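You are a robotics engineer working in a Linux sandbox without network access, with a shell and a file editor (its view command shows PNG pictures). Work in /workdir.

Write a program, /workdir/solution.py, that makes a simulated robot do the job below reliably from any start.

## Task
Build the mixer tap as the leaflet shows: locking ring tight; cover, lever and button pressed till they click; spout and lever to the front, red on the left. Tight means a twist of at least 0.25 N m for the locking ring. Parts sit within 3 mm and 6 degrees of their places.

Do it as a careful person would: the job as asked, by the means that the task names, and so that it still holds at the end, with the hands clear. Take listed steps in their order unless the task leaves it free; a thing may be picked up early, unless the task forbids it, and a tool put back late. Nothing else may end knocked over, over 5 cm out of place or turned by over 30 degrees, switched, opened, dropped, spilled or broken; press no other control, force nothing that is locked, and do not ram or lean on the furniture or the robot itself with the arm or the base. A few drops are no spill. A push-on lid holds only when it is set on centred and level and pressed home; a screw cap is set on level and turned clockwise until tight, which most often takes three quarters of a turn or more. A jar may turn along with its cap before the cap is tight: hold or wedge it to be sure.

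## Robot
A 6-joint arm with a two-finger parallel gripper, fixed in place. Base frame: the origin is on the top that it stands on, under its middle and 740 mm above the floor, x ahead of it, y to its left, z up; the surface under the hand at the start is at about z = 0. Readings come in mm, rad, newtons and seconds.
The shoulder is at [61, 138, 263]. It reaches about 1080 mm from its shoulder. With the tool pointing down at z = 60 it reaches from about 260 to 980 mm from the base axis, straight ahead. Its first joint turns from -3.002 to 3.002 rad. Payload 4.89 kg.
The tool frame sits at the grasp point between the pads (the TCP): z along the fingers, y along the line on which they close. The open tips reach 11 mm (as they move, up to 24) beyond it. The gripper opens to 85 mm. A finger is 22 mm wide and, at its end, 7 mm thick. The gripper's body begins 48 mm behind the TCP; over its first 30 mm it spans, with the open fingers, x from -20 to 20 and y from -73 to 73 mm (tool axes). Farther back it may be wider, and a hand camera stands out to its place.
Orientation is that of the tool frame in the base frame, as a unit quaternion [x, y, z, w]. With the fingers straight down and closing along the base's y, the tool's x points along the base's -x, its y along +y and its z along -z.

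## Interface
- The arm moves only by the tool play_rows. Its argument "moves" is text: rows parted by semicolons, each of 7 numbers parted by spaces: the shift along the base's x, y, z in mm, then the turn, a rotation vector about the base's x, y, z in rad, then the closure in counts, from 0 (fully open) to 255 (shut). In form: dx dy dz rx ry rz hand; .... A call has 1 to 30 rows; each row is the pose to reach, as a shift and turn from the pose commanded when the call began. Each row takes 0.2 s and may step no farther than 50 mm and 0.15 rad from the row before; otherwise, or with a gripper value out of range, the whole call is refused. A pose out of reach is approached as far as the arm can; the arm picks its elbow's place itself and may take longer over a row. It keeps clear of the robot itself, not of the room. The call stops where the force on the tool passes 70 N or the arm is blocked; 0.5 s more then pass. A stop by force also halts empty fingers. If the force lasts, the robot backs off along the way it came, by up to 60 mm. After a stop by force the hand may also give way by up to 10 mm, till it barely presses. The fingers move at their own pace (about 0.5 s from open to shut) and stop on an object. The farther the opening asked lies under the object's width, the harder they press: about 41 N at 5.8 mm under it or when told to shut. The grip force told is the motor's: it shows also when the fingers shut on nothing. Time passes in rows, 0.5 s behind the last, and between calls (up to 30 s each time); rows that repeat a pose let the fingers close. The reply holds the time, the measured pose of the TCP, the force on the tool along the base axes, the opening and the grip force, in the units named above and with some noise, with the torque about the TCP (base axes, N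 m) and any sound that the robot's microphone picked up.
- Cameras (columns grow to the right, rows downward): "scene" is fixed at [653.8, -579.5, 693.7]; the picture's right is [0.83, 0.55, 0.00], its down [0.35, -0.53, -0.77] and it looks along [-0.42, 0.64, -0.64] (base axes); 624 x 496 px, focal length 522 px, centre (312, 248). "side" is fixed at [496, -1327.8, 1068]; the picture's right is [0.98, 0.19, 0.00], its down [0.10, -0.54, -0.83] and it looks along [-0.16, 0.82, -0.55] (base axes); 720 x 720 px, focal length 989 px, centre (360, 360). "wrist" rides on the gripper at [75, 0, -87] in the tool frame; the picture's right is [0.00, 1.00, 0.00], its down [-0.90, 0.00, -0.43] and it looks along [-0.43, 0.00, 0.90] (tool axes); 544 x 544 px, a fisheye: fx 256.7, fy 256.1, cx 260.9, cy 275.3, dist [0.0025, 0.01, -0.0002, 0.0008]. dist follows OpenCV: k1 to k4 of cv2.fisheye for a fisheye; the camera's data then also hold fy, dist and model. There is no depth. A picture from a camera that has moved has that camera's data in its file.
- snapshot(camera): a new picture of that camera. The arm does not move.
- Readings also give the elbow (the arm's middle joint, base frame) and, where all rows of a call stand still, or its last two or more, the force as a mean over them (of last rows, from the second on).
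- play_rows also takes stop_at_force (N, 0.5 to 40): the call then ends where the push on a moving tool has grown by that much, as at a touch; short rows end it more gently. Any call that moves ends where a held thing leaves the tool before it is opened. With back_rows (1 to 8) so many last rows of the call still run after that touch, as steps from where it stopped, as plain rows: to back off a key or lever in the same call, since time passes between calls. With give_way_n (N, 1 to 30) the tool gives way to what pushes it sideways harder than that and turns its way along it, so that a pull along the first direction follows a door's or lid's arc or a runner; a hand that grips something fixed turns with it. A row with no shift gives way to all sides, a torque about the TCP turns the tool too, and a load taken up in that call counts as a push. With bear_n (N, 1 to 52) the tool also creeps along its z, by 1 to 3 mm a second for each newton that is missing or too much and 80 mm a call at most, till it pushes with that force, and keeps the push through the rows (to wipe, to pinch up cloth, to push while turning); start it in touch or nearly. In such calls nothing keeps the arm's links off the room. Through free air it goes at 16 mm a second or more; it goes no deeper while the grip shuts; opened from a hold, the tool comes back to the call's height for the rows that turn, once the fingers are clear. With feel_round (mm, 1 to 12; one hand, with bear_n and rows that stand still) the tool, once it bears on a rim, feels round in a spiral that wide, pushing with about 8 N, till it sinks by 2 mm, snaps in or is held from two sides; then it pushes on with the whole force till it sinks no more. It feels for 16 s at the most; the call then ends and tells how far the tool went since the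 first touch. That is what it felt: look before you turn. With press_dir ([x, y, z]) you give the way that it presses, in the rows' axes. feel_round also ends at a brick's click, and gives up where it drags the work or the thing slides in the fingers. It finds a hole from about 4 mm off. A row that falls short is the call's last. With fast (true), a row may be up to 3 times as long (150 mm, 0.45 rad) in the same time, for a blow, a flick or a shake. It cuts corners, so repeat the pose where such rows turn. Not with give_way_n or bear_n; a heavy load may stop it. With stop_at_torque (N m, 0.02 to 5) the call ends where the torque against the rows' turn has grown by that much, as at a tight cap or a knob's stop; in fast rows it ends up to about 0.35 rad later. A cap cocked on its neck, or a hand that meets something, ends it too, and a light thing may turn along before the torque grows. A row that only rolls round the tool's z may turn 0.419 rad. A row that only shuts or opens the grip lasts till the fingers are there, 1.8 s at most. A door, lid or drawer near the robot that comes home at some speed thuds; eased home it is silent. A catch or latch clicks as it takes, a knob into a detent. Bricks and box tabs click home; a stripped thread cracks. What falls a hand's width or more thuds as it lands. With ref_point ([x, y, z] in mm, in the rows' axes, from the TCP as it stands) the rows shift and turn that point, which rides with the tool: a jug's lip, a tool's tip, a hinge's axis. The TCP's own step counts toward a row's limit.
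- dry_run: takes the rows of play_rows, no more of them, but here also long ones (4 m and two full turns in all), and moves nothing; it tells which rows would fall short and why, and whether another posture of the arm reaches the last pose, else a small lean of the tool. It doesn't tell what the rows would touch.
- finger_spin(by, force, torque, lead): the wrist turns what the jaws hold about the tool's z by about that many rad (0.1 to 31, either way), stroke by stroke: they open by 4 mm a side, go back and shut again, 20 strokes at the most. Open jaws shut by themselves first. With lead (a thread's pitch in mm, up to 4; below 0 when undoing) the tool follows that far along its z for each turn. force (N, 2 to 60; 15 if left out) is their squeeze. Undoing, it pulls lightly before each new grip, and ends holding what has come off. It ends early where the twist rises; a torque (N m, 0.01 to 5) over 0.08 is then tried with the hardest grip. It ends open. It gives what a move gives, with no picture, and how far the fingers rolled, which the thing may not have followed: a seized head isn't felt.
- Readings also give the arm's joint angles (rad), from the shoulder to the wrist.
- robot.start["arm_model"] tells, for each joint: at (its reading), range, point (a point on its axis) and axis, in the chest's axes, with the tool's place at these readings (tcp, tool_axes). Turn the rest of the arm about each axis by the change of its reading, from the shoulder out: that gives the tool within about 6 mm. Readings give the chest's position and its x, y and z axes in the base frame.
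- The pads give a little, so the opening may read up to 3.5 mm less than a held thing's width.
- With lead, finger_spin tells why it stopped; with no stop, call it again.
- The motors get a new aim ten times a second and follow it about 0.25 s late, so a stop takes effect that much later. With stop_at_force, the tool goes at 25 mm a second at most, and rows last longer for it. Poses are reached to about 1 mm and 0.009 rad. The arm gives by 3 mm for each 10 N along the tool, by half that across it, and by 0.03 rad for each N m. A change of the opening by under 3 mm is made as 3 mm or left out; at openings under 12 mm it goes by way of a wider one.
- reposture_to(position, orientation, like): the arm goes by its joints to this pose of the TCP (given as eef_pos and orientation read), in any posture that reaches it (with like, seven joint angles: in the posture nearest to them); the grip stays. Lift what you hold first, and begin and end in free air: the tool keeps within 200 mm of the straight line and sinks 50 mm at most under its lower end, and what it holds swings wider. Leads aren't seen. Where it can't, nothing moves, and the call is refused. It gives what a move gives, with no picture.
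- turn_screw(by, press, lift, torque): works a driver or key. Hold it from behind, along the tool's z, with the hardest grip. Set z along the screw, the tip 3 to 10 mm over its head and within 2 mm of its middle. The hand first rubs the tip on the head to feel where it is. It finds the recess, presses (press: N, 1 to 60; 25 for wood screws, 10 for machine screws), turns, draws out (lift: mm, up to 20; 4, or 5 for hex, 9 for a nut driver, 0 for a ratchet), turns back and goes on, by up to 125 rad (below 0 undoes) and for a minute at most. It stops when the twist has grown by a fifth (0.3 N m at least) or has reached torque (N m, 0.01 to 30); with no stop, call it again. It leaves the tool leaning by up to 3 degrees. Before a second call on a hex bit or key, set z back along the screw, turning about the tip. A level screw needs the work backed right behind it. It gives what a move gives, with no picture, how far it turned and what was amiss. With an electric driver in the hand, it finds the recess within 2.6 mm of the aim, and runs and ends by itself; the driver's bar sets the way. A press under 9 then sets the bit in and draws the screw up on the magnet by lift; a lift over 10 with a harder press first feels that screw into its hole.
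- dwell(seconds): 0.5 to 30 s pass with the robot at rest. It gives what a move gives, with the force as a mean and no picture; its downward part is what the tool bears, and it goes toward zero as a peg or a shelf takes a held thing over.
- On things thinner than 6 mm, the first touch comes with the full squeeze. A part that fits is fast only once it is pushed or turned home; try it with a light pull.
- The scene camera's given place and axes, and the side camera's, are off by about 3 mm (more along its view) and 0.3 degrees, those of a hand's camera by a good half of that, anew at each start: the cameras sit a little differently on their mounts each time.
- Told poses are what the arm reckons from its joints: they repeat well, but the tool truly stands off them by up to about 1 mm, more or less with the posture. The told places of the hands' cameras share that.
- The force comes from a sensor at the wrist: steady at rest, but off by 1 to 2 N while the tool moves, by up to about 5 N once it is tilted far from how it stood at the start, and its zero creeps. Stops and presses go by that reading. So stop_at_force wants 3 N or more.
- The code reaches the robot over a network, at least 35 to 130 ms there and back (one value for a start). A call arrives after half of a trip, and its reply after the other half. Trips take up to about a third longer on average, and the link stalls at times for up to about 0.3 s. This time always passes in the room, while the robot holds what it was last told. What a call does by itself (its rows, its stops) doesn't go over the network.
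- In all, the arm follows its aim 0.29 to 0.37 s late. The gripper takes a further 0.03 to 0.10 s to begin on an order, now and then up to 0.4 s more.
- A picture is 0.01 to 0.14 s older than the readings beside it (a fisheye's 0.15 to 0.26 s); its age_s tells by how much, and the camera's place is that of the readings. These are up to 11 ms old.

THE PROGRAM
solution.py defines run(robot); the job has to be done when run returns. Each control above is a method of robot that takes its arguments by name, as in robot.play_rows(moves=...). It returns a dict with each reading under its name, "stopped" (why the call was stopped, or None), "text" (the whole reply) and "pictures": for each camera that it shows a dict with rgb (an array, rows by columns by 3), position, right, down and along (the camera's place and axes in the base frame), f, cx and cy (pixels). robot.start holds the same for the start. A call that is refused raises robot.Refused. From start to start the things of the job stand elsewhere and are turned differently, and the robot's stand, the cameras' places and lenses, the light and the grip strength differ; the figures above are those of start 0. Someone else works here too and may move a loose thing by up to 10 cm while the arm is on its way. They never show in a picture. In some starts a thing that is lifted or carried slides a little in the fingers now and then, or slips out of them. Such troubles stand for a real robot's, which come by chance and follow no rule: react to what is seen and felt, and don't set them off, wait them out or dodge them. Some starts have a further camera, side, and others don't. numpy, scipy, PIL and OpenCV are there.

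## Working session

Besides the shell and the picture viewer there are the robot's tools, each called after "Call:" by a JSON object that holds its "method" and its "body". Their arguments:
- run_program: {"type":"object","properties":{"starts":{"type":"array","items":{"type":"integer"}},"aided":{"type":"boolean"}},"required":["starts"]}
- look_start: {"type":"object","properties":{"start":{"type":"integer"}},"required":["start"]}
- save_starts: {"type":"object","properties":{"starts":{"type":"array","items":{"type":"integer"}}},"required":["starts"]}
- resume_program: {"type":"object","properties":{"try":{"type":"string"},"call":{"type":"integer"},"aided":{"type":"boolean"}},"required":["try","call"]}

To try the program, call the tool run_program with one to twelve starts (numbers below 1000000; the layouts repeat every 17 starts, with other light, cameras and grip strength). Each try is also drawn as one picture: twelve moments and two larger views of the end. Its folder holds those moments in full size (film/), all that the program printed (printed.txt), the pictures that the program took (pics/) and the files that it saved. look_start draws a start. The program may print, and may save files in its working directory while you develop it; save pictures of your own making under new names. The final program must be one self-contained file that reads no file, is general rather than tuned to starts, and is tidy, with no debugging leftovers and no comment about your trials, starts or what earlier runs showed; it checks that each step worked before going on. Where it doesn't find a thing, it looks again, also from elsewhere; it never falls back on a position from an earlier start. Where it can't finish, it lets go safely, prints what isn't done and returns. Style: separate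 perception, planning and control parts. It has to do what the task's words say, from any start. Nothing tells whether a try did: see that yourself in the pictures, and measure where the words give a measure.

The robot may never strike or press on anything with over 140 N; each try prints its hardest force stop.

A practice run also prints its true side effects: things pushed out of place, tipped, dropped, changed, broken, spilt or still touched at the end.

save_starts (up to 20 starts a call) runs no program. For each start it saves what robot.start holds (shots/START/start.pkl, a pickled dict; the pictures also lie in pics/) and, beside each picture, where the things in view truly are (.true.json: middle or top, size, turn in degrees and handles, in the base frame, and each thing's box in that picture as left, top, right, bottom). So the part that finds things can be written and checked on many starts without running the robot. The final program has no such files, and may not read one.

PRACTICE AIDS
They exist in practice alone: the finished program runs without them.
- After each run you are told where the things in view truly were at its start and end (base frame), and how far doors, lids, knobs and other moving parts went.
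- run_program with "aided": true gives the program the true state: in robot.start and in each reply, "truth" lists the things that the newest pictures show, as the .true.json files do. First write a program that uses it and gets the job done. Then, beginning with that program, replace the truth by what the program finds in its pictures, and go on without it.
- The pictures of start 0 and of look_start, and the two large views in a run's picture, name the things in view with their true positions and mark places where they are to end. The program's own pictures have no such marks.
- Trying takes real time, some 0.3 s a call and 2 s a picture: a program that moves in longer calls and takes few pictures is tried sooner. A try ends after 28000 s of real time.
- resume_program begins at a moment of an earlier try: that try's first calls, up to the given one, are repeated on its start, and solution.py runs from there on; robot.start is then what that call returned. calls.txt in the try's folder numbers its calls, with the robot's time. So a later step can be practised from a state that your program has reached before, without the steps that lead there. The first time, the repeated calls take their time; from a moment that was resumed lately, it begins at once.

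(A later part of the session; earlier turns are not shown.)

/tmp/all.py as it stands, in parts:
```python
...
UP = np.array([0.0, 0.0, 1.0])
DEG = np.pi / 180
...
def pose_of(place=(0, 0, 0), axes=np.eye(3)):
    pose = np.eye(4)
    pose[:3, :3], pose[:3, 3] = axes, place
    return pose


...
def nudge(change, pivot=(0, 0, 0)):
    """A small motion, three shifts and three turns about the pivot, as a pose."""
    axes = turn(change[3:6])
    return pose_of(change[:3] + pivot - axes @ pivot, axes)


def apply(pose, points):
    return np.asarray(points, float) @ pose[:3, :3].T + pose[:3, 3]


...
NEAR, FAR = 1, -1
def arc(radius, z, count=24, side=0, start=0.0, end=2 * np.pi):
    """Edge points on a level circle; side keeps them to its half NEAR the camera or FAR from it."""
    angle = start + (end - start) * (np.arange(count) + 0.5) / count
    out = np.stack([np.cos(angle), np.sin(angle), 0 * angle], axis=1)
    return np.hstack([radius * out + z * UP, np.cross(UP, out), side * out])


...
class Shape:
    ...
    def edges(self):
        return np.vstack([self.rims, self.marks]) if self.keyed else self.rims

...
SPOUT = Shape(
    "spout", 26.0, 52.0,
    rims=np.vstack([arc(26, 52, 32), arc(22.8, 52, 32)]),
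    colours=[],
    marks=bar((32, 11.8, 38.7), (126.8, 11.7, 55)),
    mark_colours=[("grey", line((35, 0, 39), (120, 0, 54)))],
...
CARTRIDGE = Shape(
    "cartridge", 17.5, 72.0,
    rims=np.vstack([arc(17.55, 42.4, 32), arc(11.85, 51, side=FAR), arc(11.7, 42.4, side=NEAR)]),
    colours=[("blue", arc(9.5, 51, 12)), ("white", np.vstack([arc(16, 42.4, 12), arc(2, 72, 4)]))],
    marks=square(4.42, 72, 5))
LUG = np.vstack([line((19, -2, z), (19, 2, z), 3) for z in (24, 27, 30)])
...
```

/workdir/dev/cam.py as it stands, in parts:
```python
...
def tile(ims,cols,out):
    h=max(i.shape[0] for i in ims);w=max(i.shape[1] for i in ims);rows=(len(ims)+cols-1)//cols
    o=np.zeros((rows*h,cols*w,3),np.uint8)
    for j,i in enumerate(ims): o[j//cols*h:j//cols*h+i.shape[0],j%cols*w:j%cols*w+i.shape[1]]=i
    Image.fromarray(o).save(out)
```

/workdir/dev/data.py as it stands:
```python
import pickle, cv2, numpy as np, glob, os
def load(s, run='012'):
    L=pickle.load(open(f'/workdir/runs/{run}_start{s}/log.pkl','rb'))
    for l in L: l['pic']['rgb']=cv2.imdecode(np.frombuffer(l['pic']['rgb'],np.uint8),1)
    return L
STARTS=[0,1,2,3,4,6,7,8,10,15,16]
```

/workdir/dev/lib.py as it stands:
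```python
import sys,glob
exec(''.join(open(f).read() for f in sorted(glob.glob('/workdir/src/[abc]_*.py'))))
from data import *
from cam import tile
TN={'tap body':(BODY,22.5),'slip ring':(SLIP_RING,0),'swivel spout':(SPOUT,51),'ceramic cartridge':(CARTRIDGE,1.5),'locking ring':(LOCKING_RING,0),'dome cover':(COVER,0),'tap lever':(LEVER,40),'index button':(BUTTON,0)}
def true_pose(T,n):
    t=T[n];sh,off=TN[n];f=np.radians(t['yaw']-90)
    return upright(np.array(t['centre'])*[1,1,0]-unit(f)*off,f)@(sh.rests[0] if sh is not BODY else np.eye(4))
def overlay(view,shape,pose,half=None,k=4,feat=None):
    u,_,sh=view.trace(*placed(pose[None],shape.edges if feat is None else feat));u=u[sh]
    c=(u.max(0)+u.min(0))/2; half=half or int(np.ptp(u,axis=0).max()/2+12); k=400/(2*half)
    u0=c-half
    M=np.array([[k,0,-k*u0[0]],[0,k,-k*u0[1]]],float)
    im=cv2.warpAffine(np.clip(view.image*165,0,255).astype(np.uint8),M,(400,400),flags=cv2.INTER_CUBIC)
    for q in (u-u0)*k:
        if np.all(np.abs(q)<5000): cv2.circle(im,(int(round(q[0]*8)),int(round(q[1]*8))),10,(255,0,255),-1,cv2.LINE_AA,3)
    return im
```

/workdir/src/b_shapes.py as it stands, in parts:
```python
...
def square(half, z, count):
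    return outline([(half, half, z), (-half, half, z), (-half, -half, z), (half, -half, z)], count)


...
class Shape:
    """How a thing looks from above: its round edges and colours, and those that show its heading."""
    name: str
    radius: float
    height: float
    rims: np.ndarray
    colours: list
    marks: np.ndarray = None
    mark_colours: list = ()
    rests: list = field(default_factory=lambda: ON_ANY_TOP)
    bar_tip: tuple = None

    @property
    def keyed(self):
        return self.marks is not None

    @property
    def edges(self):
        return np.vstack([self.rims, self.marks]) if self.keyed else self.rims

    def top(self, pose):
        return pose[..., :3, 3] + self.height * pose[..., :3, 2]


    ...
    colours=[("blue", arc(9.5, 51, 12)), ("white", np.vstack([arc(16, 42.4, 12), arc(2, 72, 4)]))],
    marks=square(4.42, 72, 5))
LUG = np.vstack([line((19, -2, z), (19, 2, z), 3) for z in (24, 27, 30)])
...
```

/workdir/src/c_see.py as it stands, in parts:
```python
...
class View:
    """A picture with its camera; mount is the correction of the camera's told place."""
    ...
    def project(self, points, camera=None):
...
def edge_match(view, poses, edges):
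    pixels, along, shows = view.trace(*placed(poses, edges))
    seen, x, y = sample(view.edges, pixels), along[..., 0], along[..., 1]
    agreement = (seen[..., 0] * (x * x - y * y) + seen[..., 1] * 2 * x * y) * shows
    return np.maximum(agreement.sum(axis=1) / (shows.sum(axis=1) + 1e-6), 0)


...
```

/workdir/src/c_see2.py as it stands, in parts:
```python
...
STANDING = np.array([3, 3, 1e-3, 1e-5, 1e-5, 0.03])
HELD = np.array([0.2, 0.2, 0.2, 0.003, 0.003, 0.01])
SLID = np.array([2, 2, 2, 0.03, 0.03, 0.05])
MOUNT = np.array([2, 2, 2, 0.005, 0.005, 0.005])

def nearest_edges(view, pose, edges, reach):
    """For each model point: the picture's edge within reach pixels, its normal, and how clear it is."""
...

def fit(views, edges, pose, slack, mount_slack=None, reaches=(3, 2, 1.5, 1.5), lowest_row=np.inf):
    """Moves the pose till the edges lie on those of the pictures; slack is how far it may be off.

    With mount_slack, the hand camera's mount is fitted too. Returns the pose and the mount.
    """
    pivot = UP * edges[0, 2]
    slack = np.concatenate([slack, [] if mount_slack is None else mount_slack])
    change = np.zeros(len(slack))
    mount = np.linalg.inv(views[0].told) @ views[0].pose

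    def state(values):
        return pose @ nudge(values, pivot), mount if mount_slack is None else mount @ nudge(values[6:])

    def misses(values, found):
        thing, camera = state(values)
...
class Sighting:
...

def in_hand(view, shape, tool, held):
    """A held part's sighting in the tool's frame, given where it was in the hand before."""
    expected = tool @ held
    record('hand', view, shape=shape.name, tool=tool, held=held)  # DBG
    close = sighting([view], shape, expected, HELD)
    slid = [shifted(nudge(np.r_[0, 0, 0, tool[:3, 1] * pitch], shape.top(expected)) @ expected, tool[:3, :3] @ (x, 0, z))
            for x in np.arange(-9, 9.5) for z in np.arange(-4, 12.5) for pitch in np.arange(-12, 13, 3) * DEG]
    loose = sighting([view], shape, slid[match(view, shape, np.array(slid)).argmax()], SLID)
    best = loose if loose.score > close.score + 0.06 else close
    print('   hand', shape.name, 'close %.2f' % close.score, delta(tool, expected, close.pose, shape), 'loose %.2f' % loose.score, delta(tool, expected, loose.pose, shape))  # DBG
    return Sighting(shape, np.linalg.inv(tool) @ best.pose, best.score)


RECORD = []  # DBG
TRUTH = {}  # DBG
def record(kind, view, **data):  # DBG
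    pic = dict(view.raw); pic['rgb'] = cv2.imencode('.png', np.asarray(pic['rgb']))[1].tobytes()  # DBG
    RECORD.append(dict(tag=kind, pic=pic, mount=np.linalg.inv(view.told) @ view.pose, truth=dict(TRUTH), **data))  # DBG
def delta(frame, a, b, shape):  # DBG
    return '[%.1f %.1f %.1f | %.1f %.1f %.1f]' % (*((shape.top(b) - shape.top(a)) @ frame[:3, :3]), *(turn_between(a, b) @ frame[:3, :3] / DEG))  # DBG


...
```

View /workdir/runs/014_start26/film.png

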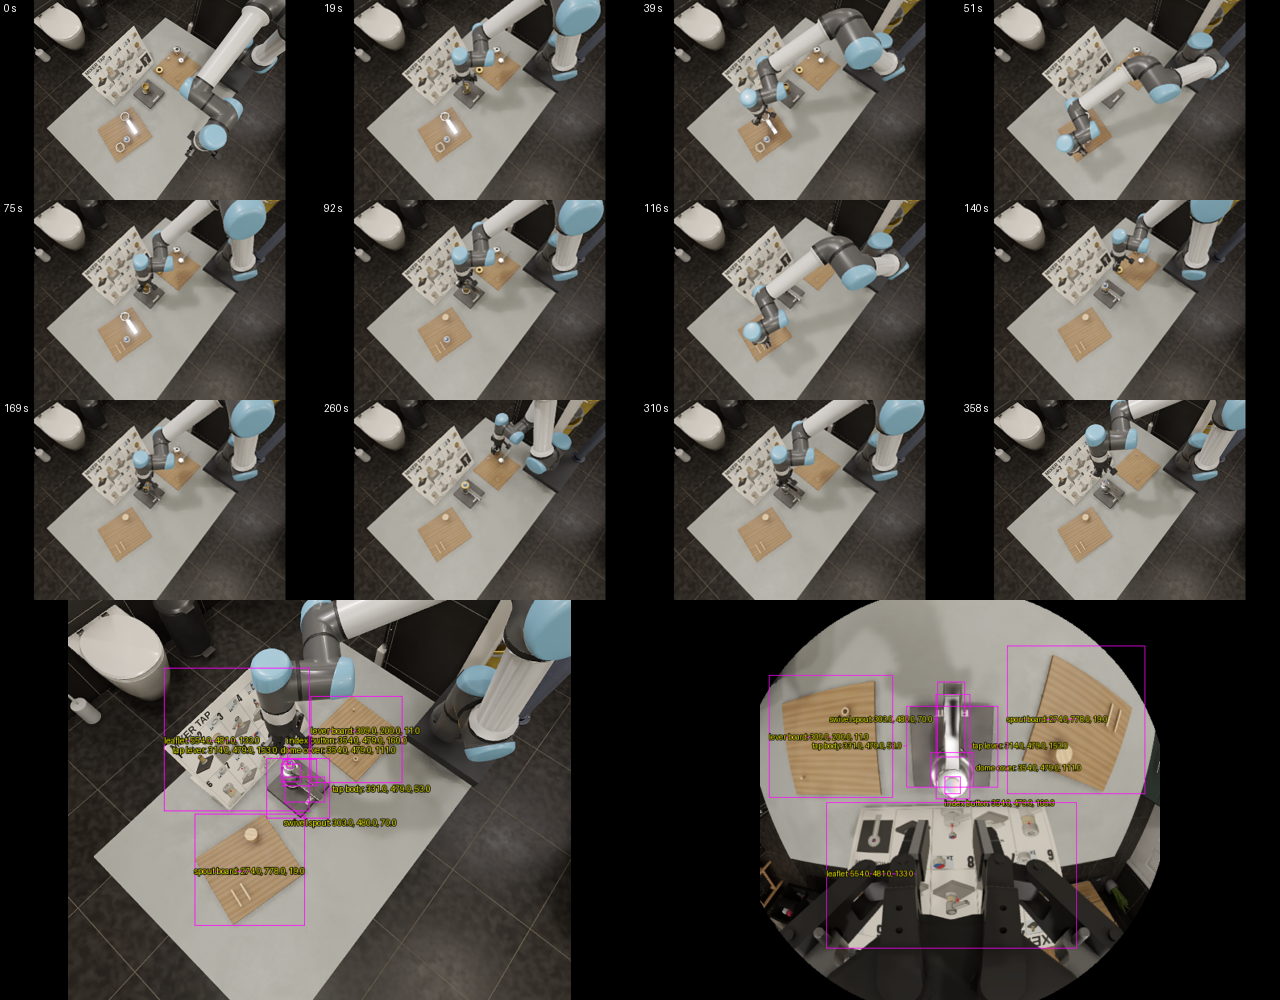

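```bash
cd /workdir/dev; cat > t9.py <<'EOF'
from lib import *
import json
from PIL import Image
ims=[]
for s,i in ((26,'000_scene'),(26,'000_side'),(18,'000_side'),(23,'000_side'),(23,'000_scene'),(25,'000_scene')):
    try:
        d=json.load(open(f'/workdir/runs/014_start{s}/pics/{i}.json'))
    except Exception as e: print(e); continue
    d['rgb']=np.array(Image.open(f'/workdir/runs/014_start{s}/pics/{i}.png').convert('RGB'))
    v=View(d)
    L=load(s,'014'); r=[l for l in L if l['tag']=='spot' and l['shape']=='spout'][0]
    ims.append(overlay(v,SPOUT,r['pose'],half=70,feat=SPOUT.edges[::8]))
tile(ims,3,'/tmp/a.png')
EOF
python3 t9.py
```

```text
(no output)
```

View /tmp/a.png

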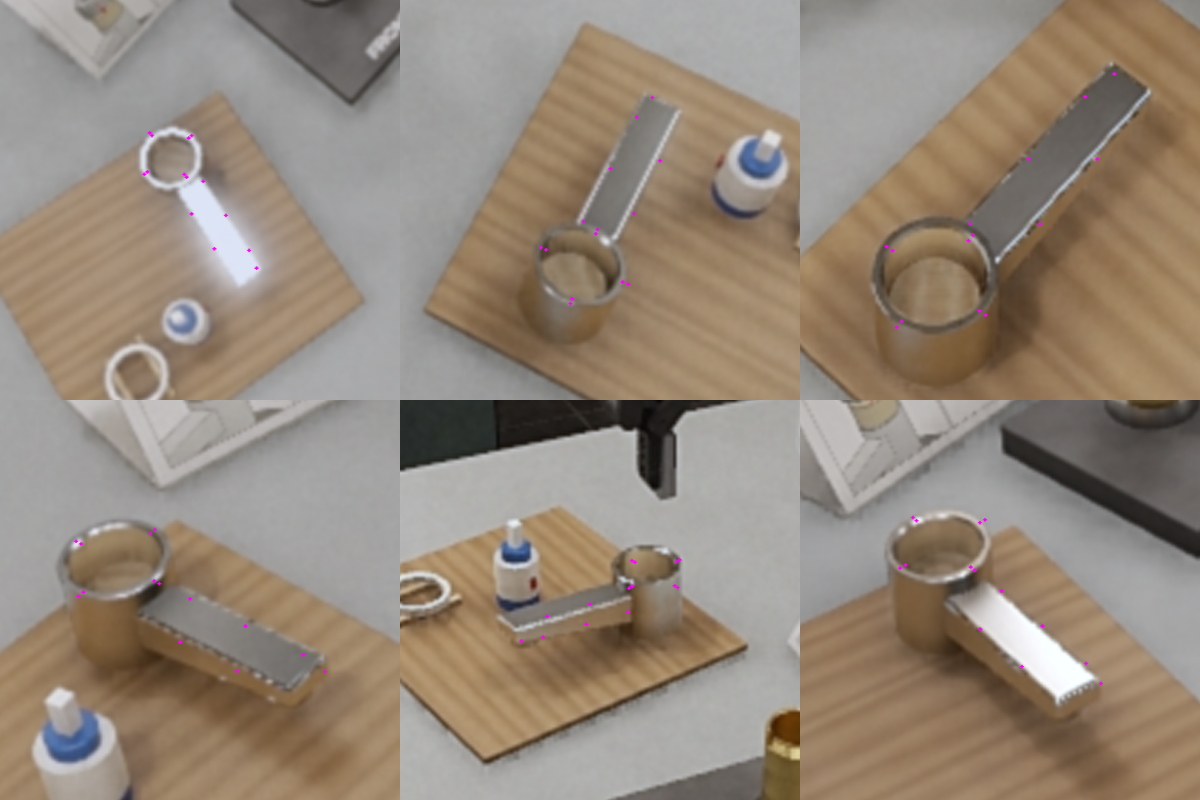

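```bash
cd /workdir/dev; cat > t10.py <<'EOF'
from lib import *
N={sh.name:n for n,(sh,_) in TN.items()}
CZ={'slip ring':4,'spout':27,'cartridge':36,'locking ring':12.5,'cover':15,'lever':22,'button':7.5}
for name in CZ:
  print(name)
  for s in (17,18,19,20,23,25,26,32):
    L=load(s,'014'); out=[]
    for l in L:
        if l['tag'] in('grasp','hand') and l['shape']==name:
            t=l['truth'][N[name]]; sh,off=TN[N[name]]
            e=apply(l['tool']@l['held'],[(off,0,CZ[name])])[0]
            d=(np.array(t['centre'])-e)@l['tool'][:3,:3]
            out.append('%s[%.1f %.1f %.1f t%d]'%(l['tag'][0],*d,t['tilt']))
    print('  ',s,' '.join(out[:6]))
EOF
python3 t10.py
```

```text
slip ring
   17 g[0.8 -0.1 -2.2 t1] h[0.4 0.3 -1.9 t1]
   18 g[0.0 0.0 -4.0 t7] h[0.1 0.2 -2.8 t7]
   19 g[-1.3 0.4 -2.2 t1] h[-0.3 0.2 -1.8 t0]
   20 g[1.5 -0.8 -1.0 t1] h[1.9 -0.4 -1.7 t1]
   23 g[0.2 0.8 -1.8 t3] h[0.3 0.1 -2.1 t3]
   25 g[-0.5 -0.5 -2.6 t0] h[0.1 0.1 -2.5 t0]
   26 g[-1.8 0.1 -1.7 t0] h[-1.5 0.7 -1.4 t0]
   32 g[-0.6 -0.5 -1.3 t1] h[-0.7 -0.1 -1.4 t1]
spout
   17 g[-0.5 0.3 -0.3 t4] h[-3.8 -0.6 24.7 t34] h[-13.0 -6.9 14.3 t37] h[-21.1 -6.5 16.5 t35] h[-12.2 -8.3 20.6 t36] g[-5.7 -1.5 4.2 t23]
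   18 g[0.2 0.1 -2.4 t1] h[-0.6 0.7 -3.1 t2]
   19 g[-1.2 0.0 -2.2 t3] h[-2.7 -2.2 19.6 t23]
   20 g[1.4 0.5 -2.3 t3] h[2.4 1.3 9.5 t15]
   23 g[1.2 0.2 -2.1 t3] h[0.2 0.7 -2.1 t0]
   25 g[0.8 0.7 -1.8 t3] h[-0.2 0.4 17.4 t20] h[3.9 -0.0 -2.8 t9]
   26 g[-0.2 0.7 -1.7 t2] h[-0.9 0.1 -2.1 t0]
   32 g[-1.0 0.4 -2.5 t2] h[-0.6 -0.2 -2.0 t1]
cartridge
   17 
   18 g[-0.7 -0.9 -0.6 t0] h[-0.2 0.5 -0.8 t0]
   19 g[-0.7 -0.1 -0.5 t0] h[-1.2 -0.2 -0.8 t0]
   20 g[-0.9 0.3 -0.5 t0] g[-0.6 -0.0 -0.3 t0] h[-0.7 0.0 -0.8 t0] h[-16.0 -1.0 -9.0 t7] h[-16.0 -0.6 -9.4 t6]
   23 g[-1.3 0.3 -1.2 t0] h[0.1 -0.2 -1.1 t0]
   25 g[-0.2 1.2 -1.0 t0] h[-0.3 -0.0 -0.6 t0]
   26 g[-0.7 0.0 -1.4 t0] h[-1.0 0.1 -1.5 t0]
   32 g[0.2 -0.3 -0.3 t0] h[0.5 -0.4 -1.3 t0]
locking ring
   17 
   18 g[-0.2 0.2 -1.6 t0] h[-0.6 -0.1 -0.6 t1]
   19 g[-0.1 0.7 -1.8 t0] h[-0.4 0.7 -1.5 t0]
   20 g[1.0 0.1 -0.6 t0] g[0.7 0.1 -1.1 t0] h[0.8 -0.7 -0.8 t0] h[0.9 0.5 -0.5 t3]
   23 g[0.6 -0.2 -1.1 t0] h[0.3 0.4 -0.6 t0]
   25 g[0.9 0.3 -0.1 t0] h[0.3 -0.6 0.5 t0]
   26 g[-1.2 0.0 -0.2 t0] h[-0.6 0.3 0.1 t0]
   32 g[1.2 -0.0 -1.4 t0] h[1.3 -0.1 -1.4 t0] h[-4.2 0.1 2.3 t7] h[-4.8 1.1 2.1 t10] h[-4.4 0.5 1.8 t9] g[0.9 -0.2 -1.3 t0]
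cover
   17 
   18 g[-0.2 0.2 -0.3 t0] h[-0.4 0.4 0.0 t0]
   19 g[-0.2 -0.3 -1.1 t0] g[-1.2 -0.5 -0.1 t0] h[-1.2 0.1 0.2 t0]
   20 g[0.8 -1.0 0.0 t0] h[0.3 -0.2 0.2 t0]
   23 g[0.2 0.2 -0.8 t0] h[0.1 0.1 -0.9 t0]
   25 g[0.5 -0.3 -0.4 t0] h[0.3 0.0 -0.5 t0]
   26 g[-0.2 -0.1 -0.5 t0] h[-0.3 0.0 -0.2 t0]
   32 g[-0.1 -0.3 -1.1 t0] h[0.5 0.2 -0.8 t0]
lever
   17 
   18 g[-1.5 0.3 0.4 t0] h[-0.2 0.4 0.6 t0]
   19 g[0.7 -0.5 1.7 t0] h[0.5 -0.3 1.8 t0]
   20 g[-1.1 1.4 0.3 t0] h[-1.1 -0.5 0.3 t0]
   23 g[-1.5 -0.1 1.0 t0] h[-1.1 -0.2 2.0 t0]
   25 g[1.5 0.1 -2.6 t0] h[2.3 -0.4 -2.3 t0]
   26 g[-0.5 -0.0 0.4 t0] h[-1.0 -0.6 1.0 t0]
   32 g[1.3 -0.1 1.7 t0] h[1.1 -0.4 1.8 t0]
button
   17 
   18 g[-1.0 0.4 0.1 t2] h[-1.3 0.2 -0.5 t2]
   19 g[-0.4 -0.4 -2.0 t4] h[-0.4 0.0 -2.4 t4]
   20 g[0.4 0.1 -0.9 t3] h[-0.1 -0.5 -1.2 t3]
   23 g[0.7 -0.1 -2.8 t3] h[1.1 -0.7 -2.9 t3]
   25 g[0.3 -0.2 -2.8 t3] h[-0.0 0.2 -2.5 t3]
   26 g[-0.6 -0.5 -1.2 t0] h[-1.3 -0.0 -1.6 t0]
   32 g[0.2 -0.2 -2.0 t2] h[0.3 0.2 -1.4 t2]
```

```bash
cd /workdir/dev; cat > t11.py <<'EOF'
from lib import *
SH={sh.name:sh for n,(sh,_) in TN.items()}
ims=[]
for s in (26,23):
  L=load(s,'014')
  for name in ('slip ring','cartridge','locking ring','cover','lever','button'):
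    l=[l for l in L if l['tag']=='hand' and l['shape']==name][0]
    v=View(l['pic'],l['mount']); sh=SH[name]
    ims.append(cv2.resize(overlay(v,sh,l['tool']@l['held'],half=40 if name=='button' else 75,feat=sh.rims[::2]),(330,330)))
tile(ims,6,'/tmp/a.png')
EOF
python3 t11.py
```

```text
(no output)
```

View /tmp/a.png

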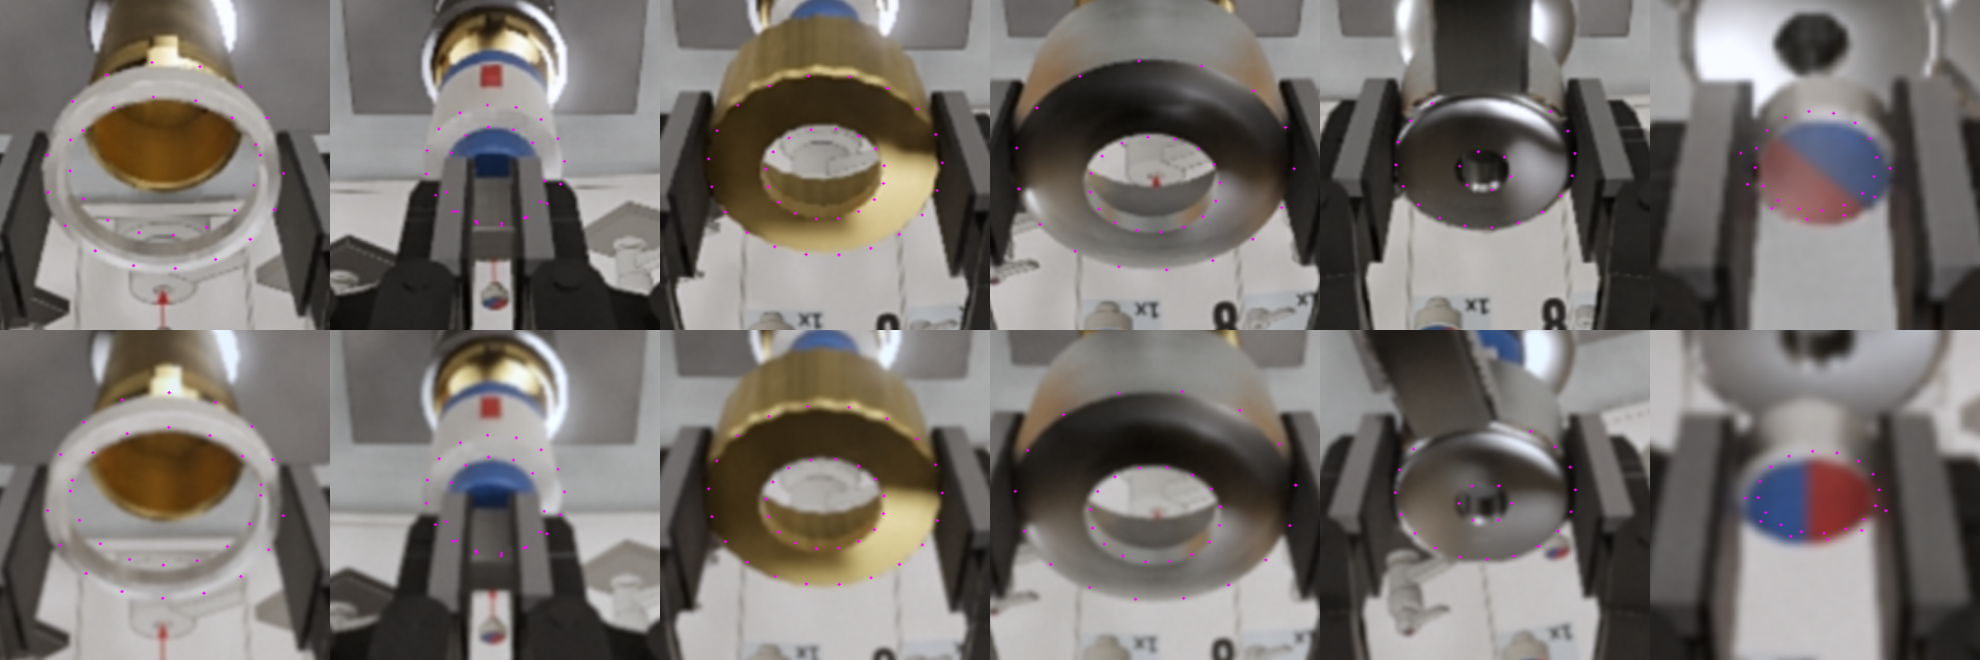

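```bash
cd /workdir; sed -n 160,172p runs/014_start19/printed.txt | cut -c1-150; awk '$2>266 && $2<303' runs/014_start19/calls.txt | tr '\n' ';'; cd dev; python3 - <<'EOF'
import glob,cv2,numpy as np
from PIL import Image
from cam import tile
calls=[l.split() for l in open('/workdir/runs/014_start19/calls.txt')]
ims=[]
for c in calls:
    if c[3]=='snapshot' and 262<float(c[1])<312:
        im=np.array(Image.open(f'/workdir/runs/014_start19/pics/{int(c[0]):03d}_wrist.png').convert('RGB'))
        im=cv2.resize(im[100:440,102:442],(400,400)); cv2.putText(im,c[0]+' '+c[1],(5,20),0,.7,(255,0,255),2); ims.append(im)
tile(ims,4,'/tmp/a.png')
EOF
```

```text
      picture
   TRUTH locking ring [352.0, 80.0, 176.0] -> [353.0, 80.0, 108.0] yaw 97.0 77.0 tilt 0
   plate 0.54 [-0.1 0.6 -0.0 | -0.0 0.0 -0.1]
   seated spout 0.19 [-0.1 -0.0 -0.0 | -0.1 0.3 0.1]
   seated locking ring 0.58 [0.0 -0.2 -0.5 | 0.2 0.0 -0.0]
STEP cover
      t268 [ 463.1 -337.9  107.7] F[-0.6  0.3  0. ] w85.3 
      picture
   spot cover 0.79 [ 421.2 -276.2   38.4] tilt 0.2 [1.1 0.6 0.2 | -0.2 -0.4 -0.0]
   grip yaw 90 lean 0 room 21.4
      t270 [ 420.6 -276.5   99.9] F[-0.6 -0.2 -0.1] w85.3 
      picture
   both 0.81 [ 421.  -276.2   37.9] tilt 0.9 [-0.2 0.0 -0.5 | 0.1 -0.9 0.6]
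143 267.9 s play_rows;144 268.1 s snapshot;145 268.4 s dry_run;146 268.5 s dry_run;147 270.5 s play_rows;148 270.7 s snapshot;149 272.4 s play_rows;150 275.0 s play_rows;151 276.1 s play_rows;152 282.2 s play_rows;153 283.6 s play_rows;154 285.4 s play_rows;155 285.5 s dry_run;156 287.5 s play_rows;157 287.6 s snapshot;158 287.9 s dry_run;159 288.1 s dry_run;160 291.5 s play_rows;161 291.6 s snapshot;162 293.3 s play_rows;163 295.9 s play_rows;164 297.1 s play_rows;165 298.9 s play_rows;166 299.0 s snapshot;167 300.9 s play_rows;168 302.3 s play_rows;169 302.5 s dry_run;Traceback (most recent call last):
  File "<stdin>", line 8, in <module>
    fp = builtins.open(filename, "rb")
FileNotFoundError: [Errno 2] No such file or directory: '/workdir/runs/014_start19/pics/144_wrist.png'
```

View /tmp/a.png

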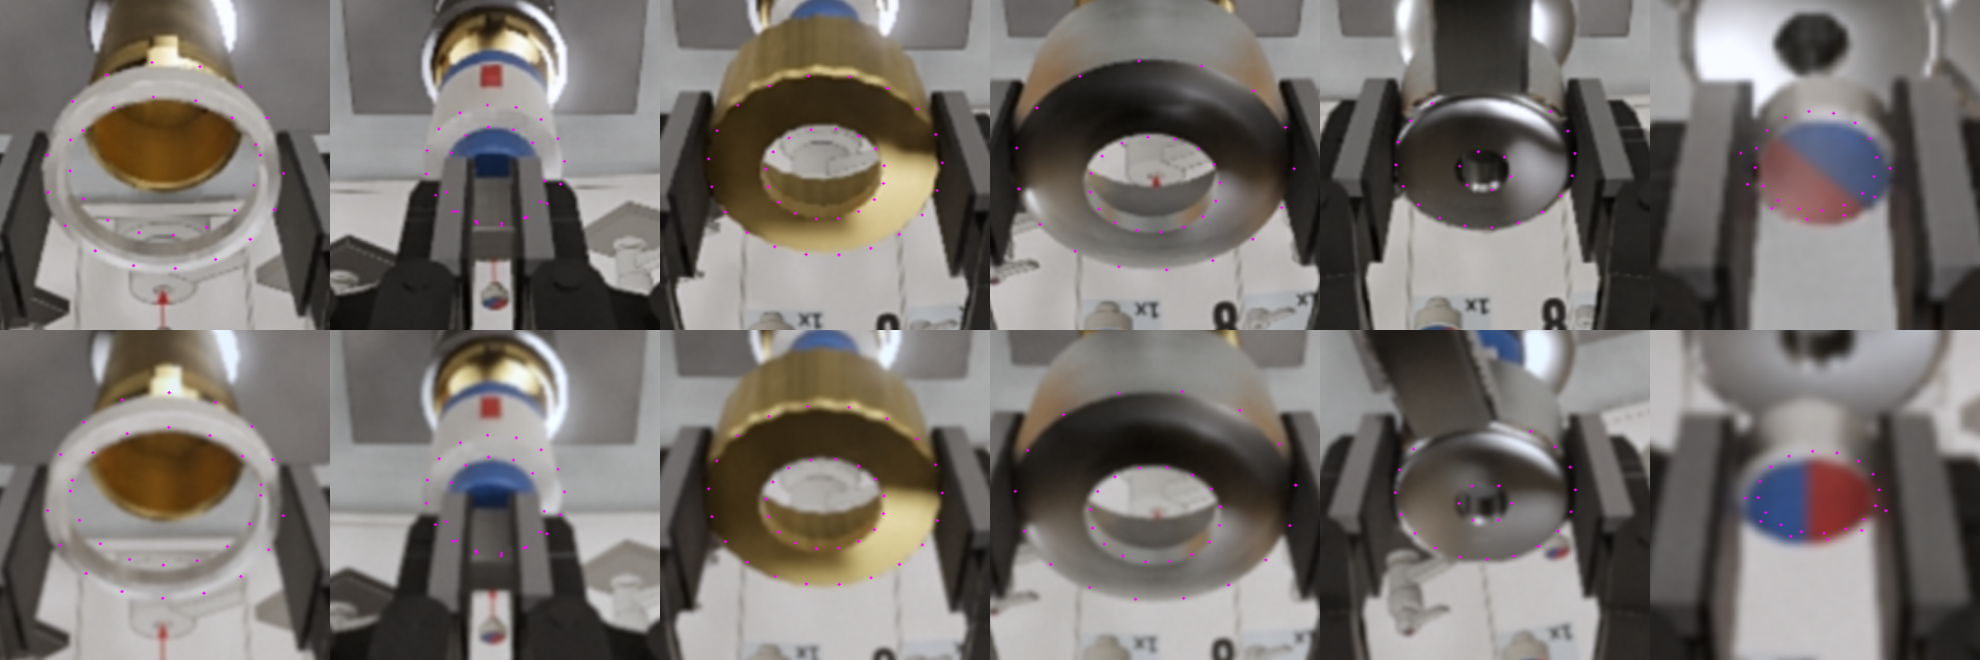

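```bash
cd /workdir/dev; python3 - <<'EOF'
from lib import *
L=load(19,'014')
ims=[]
for l in L:
    if l['shape']=='cover' and l['tag'] in('spot','grasp'):
        im=cv2.resize(l['pic']['rgb'][20:400,72:452],(400,400)); cv2.putText(im,l['tag'],(5,20),0,.7,(255,0,255),2); ims.append(im)
tile(ims[:4],4,'/tmp/a.png')
EOF
```

```text
(no output)
```

View /tmp/a.png

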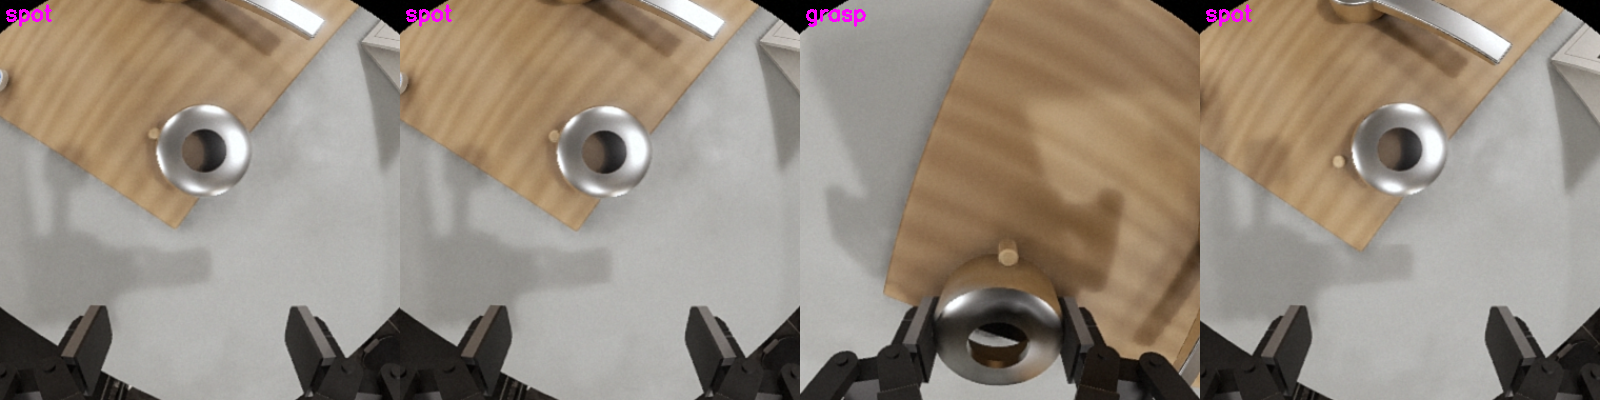

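```bash
cd /workdir; grep -ho 'heard[^/]*' runs/014_start*/printed.txt | sed 's/[0-9.]\+/N/g' | sort | uniq -c; grep -ho 'stopped[^/]*' runs/014_start*/printed.txt | sed 's/[0-9.]\+/N/g' | cut -c1-150| sort | uniq -c | sort -rn | head -20; awk '/STEP locking/{f=1} /STEP cover/{f=0} f' runs/014_start26/printed.txt | tail -14 | cut -c1-260
```

```text
      9 heard: snap
      5 heard: snap 
     61 stopped in row N: FORCE; 's line, as far along as the tool got
     28 stopped in row N: it sank and bears again, or is held from two sides; the commanded pose is now the measured one
      7 stopped: the twist at the wrist rose to the torque asked for
      3 stopped on its wayN
      3 stopped in row N: the held thing left the tool; the commanded pose is now the measured one
      t161 [352.1 479.7 129.8] F[-2.3  2.3  3.2] w50.2 
      t163 [353.2 481.  129.6] F[2.1 5.3 5.9] w50.2 
      t164 [353.2 481.  129.6] F[3.  6.9 1.4] w50.2 
      t166 [353.2 481.  129.6] F[ 0.6 -0.2  0.3] w63.4 
      t169 [351.4 477.1 128. ] F[ 0.8  0.3 -0.1] w63.4 
      t245 [353.8 478.8 125.2] F[-0.1  0.2  0.1] w73.6 fingers rolled: 16.685 / strokes: 8 / stopped: the twist at the wrist rose to the torque asked for
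      t247 [353.8 478.8 125.3] F[-0.1  0.1  0.4] w62.4 
   rolled 16.7 True
      t250 [352.  478.9 181.2] F[ 0.2 -0.1 -0.4] w62.4 
      picture
   TRUTH locking ring [353.0, 480.0, 174.0] -> [354.0, 479.0, 108.0] yaw 85.0 69.0 tilt 0
   plate 0.58 [-0.2 0.9 -0.0 | -0.0 -0.0 -0.5]
   seated spout 0.43 [-0.1 0.3 -0.4 | 0.6 0.1 -0.0]
   seated locking ring 0.57 [-0.1 -0.2 -0.2 | -0.0 -0.1 0.0]
```

```bash
cd /workdir/dev; python3 - <<'EOF'
from lib import *
ims=[]
feat=np.vstack([arc(17.55,z,24,NEAR) for z in (0,8,42.4)]+[arc(11.85,51,24,NEAR),LUG])
for s in (26,23,18,19):
    L=load(s,'014')
    l=[l for l in L if l['tag']=='grasp' and l['shape']=='cartridge'][0]
    v=View(l['pic'],l['mount'])
    ims.append(overlay(v,CARTRIDGE,l['tool']@l['held'],half=50,feat=feat))
tile(ims,4,'/tmp/a.png')
EOF
```

```text
(no output)
```

View /tmp/a.png

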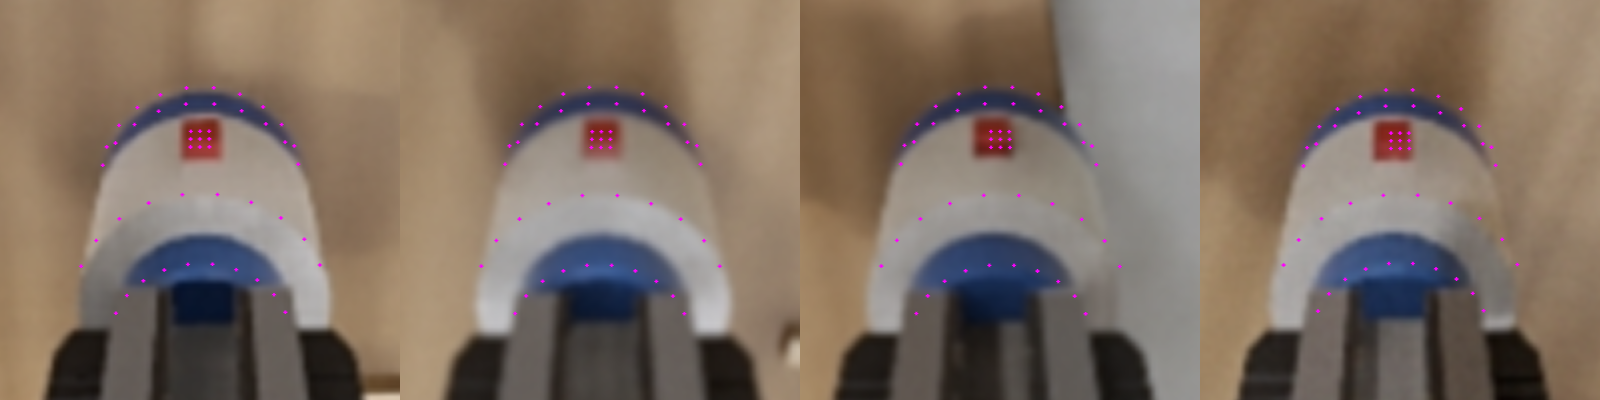

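```bash
cd /workdir; python3 - <<'EOF'
import re
p='src/c_see2.py'; s=open(p).read()
s=s.replace('''HELD = np.array([0.2, 0.2, 0.2, 0.003, 0.003, 0.01])
SLID = np.array([2, 2, 2, 0.03, 0.03, 0.05])
''','''HELD = np.array([0.1, 0.5, 0.7, 0.003, 0.004, 0.02])
SLID = np.array([0.1, 0.5, 2.0, 0.003, 0.03, 0.02])
''')
s=s.replace('''def fit(views, edges, pose, slack, mount_slack=None, reaches=(3, 2, 1.5, 1.5), lowest_row=np.inf):
    """Moves the pose till the edges lie on those of the pictures; slack is how far it may be off.

    With mount_slack, the hand camera's mount is fitted too. Returns the pose and the mount.
    """
    pivot = UP * edges[0, 2]
''','''def fit(views, edges, pose, slack, pivot=None, mount_slack=None, reaches=(3, 2, 1.5, 1.5), lowest_row=np.inf):
    """Moves the pose till the edges lie on those of the pictures; gives the pose and the camera's mount.

    slack is how far it may be off, along and about the axes of the pivot (a pose in the thing's
    frame). With mount_slack, the hand camera's mount is fitted too.
    """
    pivot = pose_of(UP * edges[0, 2]) if pivot is None else pivot
    back = np.linalg.inv(pivot)
''')
s=s.replace("return pose @ nudge(values, pivot), mount","return pose @ pivot @ nudge(values) @ back, mount")
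a=s.index('def in_hand'); b=s.index('RECORD = []')
s=s[:a]+'''def in_hand(view, shape, tool, held, pads, axis=2):
    """A held part's sighting in the tool's frame, given where it was in the hand before.

    One picture can't tell a slide along the fingers (axis 2) from one across them (axis 0), so
    only one of them is looked for, together with a tilt about the pads' place on the tool's z.
    """
    record('hand', view, shape=shape.name, tool=tool, held=held, pads=pads)  # DBG
    order = [0, 1, 2, 3, 4, 5] if axis == 2 else [2, 1, 0, 3, 4, 5]

    def score(poses):
        return edge_match(view, poses, shape.held_edges)

    def fitted(guess, slack):
        pivot = np.linalg.inv(guess) @ pose_of(UP * pads)
        pose, _ = fit([view], shape.held_edges, tool @ guess, slack[order], pivot)
        return Sighting(shape, np.linalg.inv(tool) @ pose, float(score(pose[None])[0]))

    slides = np.array([nudge(np.r_[np.eye(3)[axis] * slide, 0, pitch, 0], UP * pads) @ held
                       for slide in np.arange(-9, 14, 0.5) for pitch in np.arange(-24, 25, 1.5) * DEG])
    kept, slid = fitted(held, HELD), fitted(slides[score(tool @ slides).argmax()], SLID)
    log('   hand', shape.name, 'kept %.2f' % kept.score, delta(np.eye(4), held, kept.pose, shape, 0), 'slid %.2f' % slid.score, delta(np.eye(4), held, slid.pose, shape, 0))  # DBG
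    return slid if slid.score > kept.score + 0.08 else kept


LOG = []  # DBG
def log(*items):  # DBG
    LOG.append(' '.join(str(item) for item in items))  # DBG
'''+s[b:]
s=s.replace('''def delta(frame, a, b, shape):  # DBG
    return '[%.1f %.1f %.1f | %.1f %.1f %.1f]' % (*((shape.top(b) - shape.top(a)) @ frame[:3, :3])''','''def delta(frame, a, b, shape, top=1):  # DBG
    return '[%.1f %.1f %.1f | %.1f %.1f %.1f]' % (*((shape.top(b) - shape.top(a) if top else (b - a)[:3, 3]) @ frame[:3, :3])''')
open(p,'w').write(s)
p='src/b_shapes.py'; s=open(p).read()
s=s.replace('''    bar_tip: tuple = None

''','''    bar_tip: tuple = None
    flanks: np.ndarray = None   # the edges that show in the hand, if not those seen from above

''')
s=s.replace('''    def top(self, pose):''','''    @property
    def held_edges(self):
        return self.edges if self.flanks is None else self.flanks

    def top(self, pose):''')
s=s.replace('''    marks=square(4.42, 72, 5))''','''    marks=square(4.42, 72, 5),
    flanks=np.vstack([arc(radius, z, 48, NEAR) for radius, z in ((17.0, 0), (17.5, 10.5), (17.55, 42.4), (11.7, 42.4))]))''')
open(p,'w').write(s)
EOF
cd dev; cat > t12.py <<'EOF'
from lib import *
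from scipy.optimize import minimize
# calibrate the cartridge's side arcs
R=[]
for s in (18,19,20,23,25,26,32):
    for l in load(s,'014'):
        if l['tag'] in('grasp','hand') and l['shape']=='cartridge':
            R.append((View(l['pic'],l['mount']),l['tool']@l['held']))
            if l['tag']=='hand': break
for r,z in ((17.0,0),(17.5,10.5),(17.55,42.4),(11.7,42.4)):
    out=[]
    for v,p in R:
        e=arc(r,z,48,NEAR); px,n,w=nearest_edges(v,p,e,2.5)
        u=v.project(apply(p,e[:,:3])); u2=v.project(apply(p,arc(r+1,z,48,NEAR)[:,:3]))
        d=((px-u)*n).sum(1)/((u2-u)*n).sum(1)
        out.append(np.median(d[w>0.3]) if (w>0.3).any() else np.nan)
    print(r,z,np.round(out,1),np.nanmedian(out).round(2))
EOF
python3 t12.py
```

```text
17.0 0 [-0.3 -0.1 -0.5  0.1 -0.4 -0.1 -0.2 -0.3 -1.  -0.7 -1.  -0.5 -0.6 -0.8
  0.7] -0.4
17.5 10.5 [-0.1 -0.2 -0.5 -0.1 -0.6 -0.4  0.6 -0.4  0.1 -1.1  0.4 -0.6 -0.7 -0.3
  0.4] -0.27
17.55 42.4 [ 0.1 -0.2 -0.3  0.1 -0.1  0.2 -0.4  0.2 -0.2 -0.  -0.7 -0.2 -0.4 -0.5
  0.2] -0.18
11.7 42.4 [ 0.2  0.1  0.   0.4 -0.1  0.1 -0.7 -0.1 -0.9 -0.4 -0.6 -0.2 -0.3 -0.1
  0.9] -0.14
```

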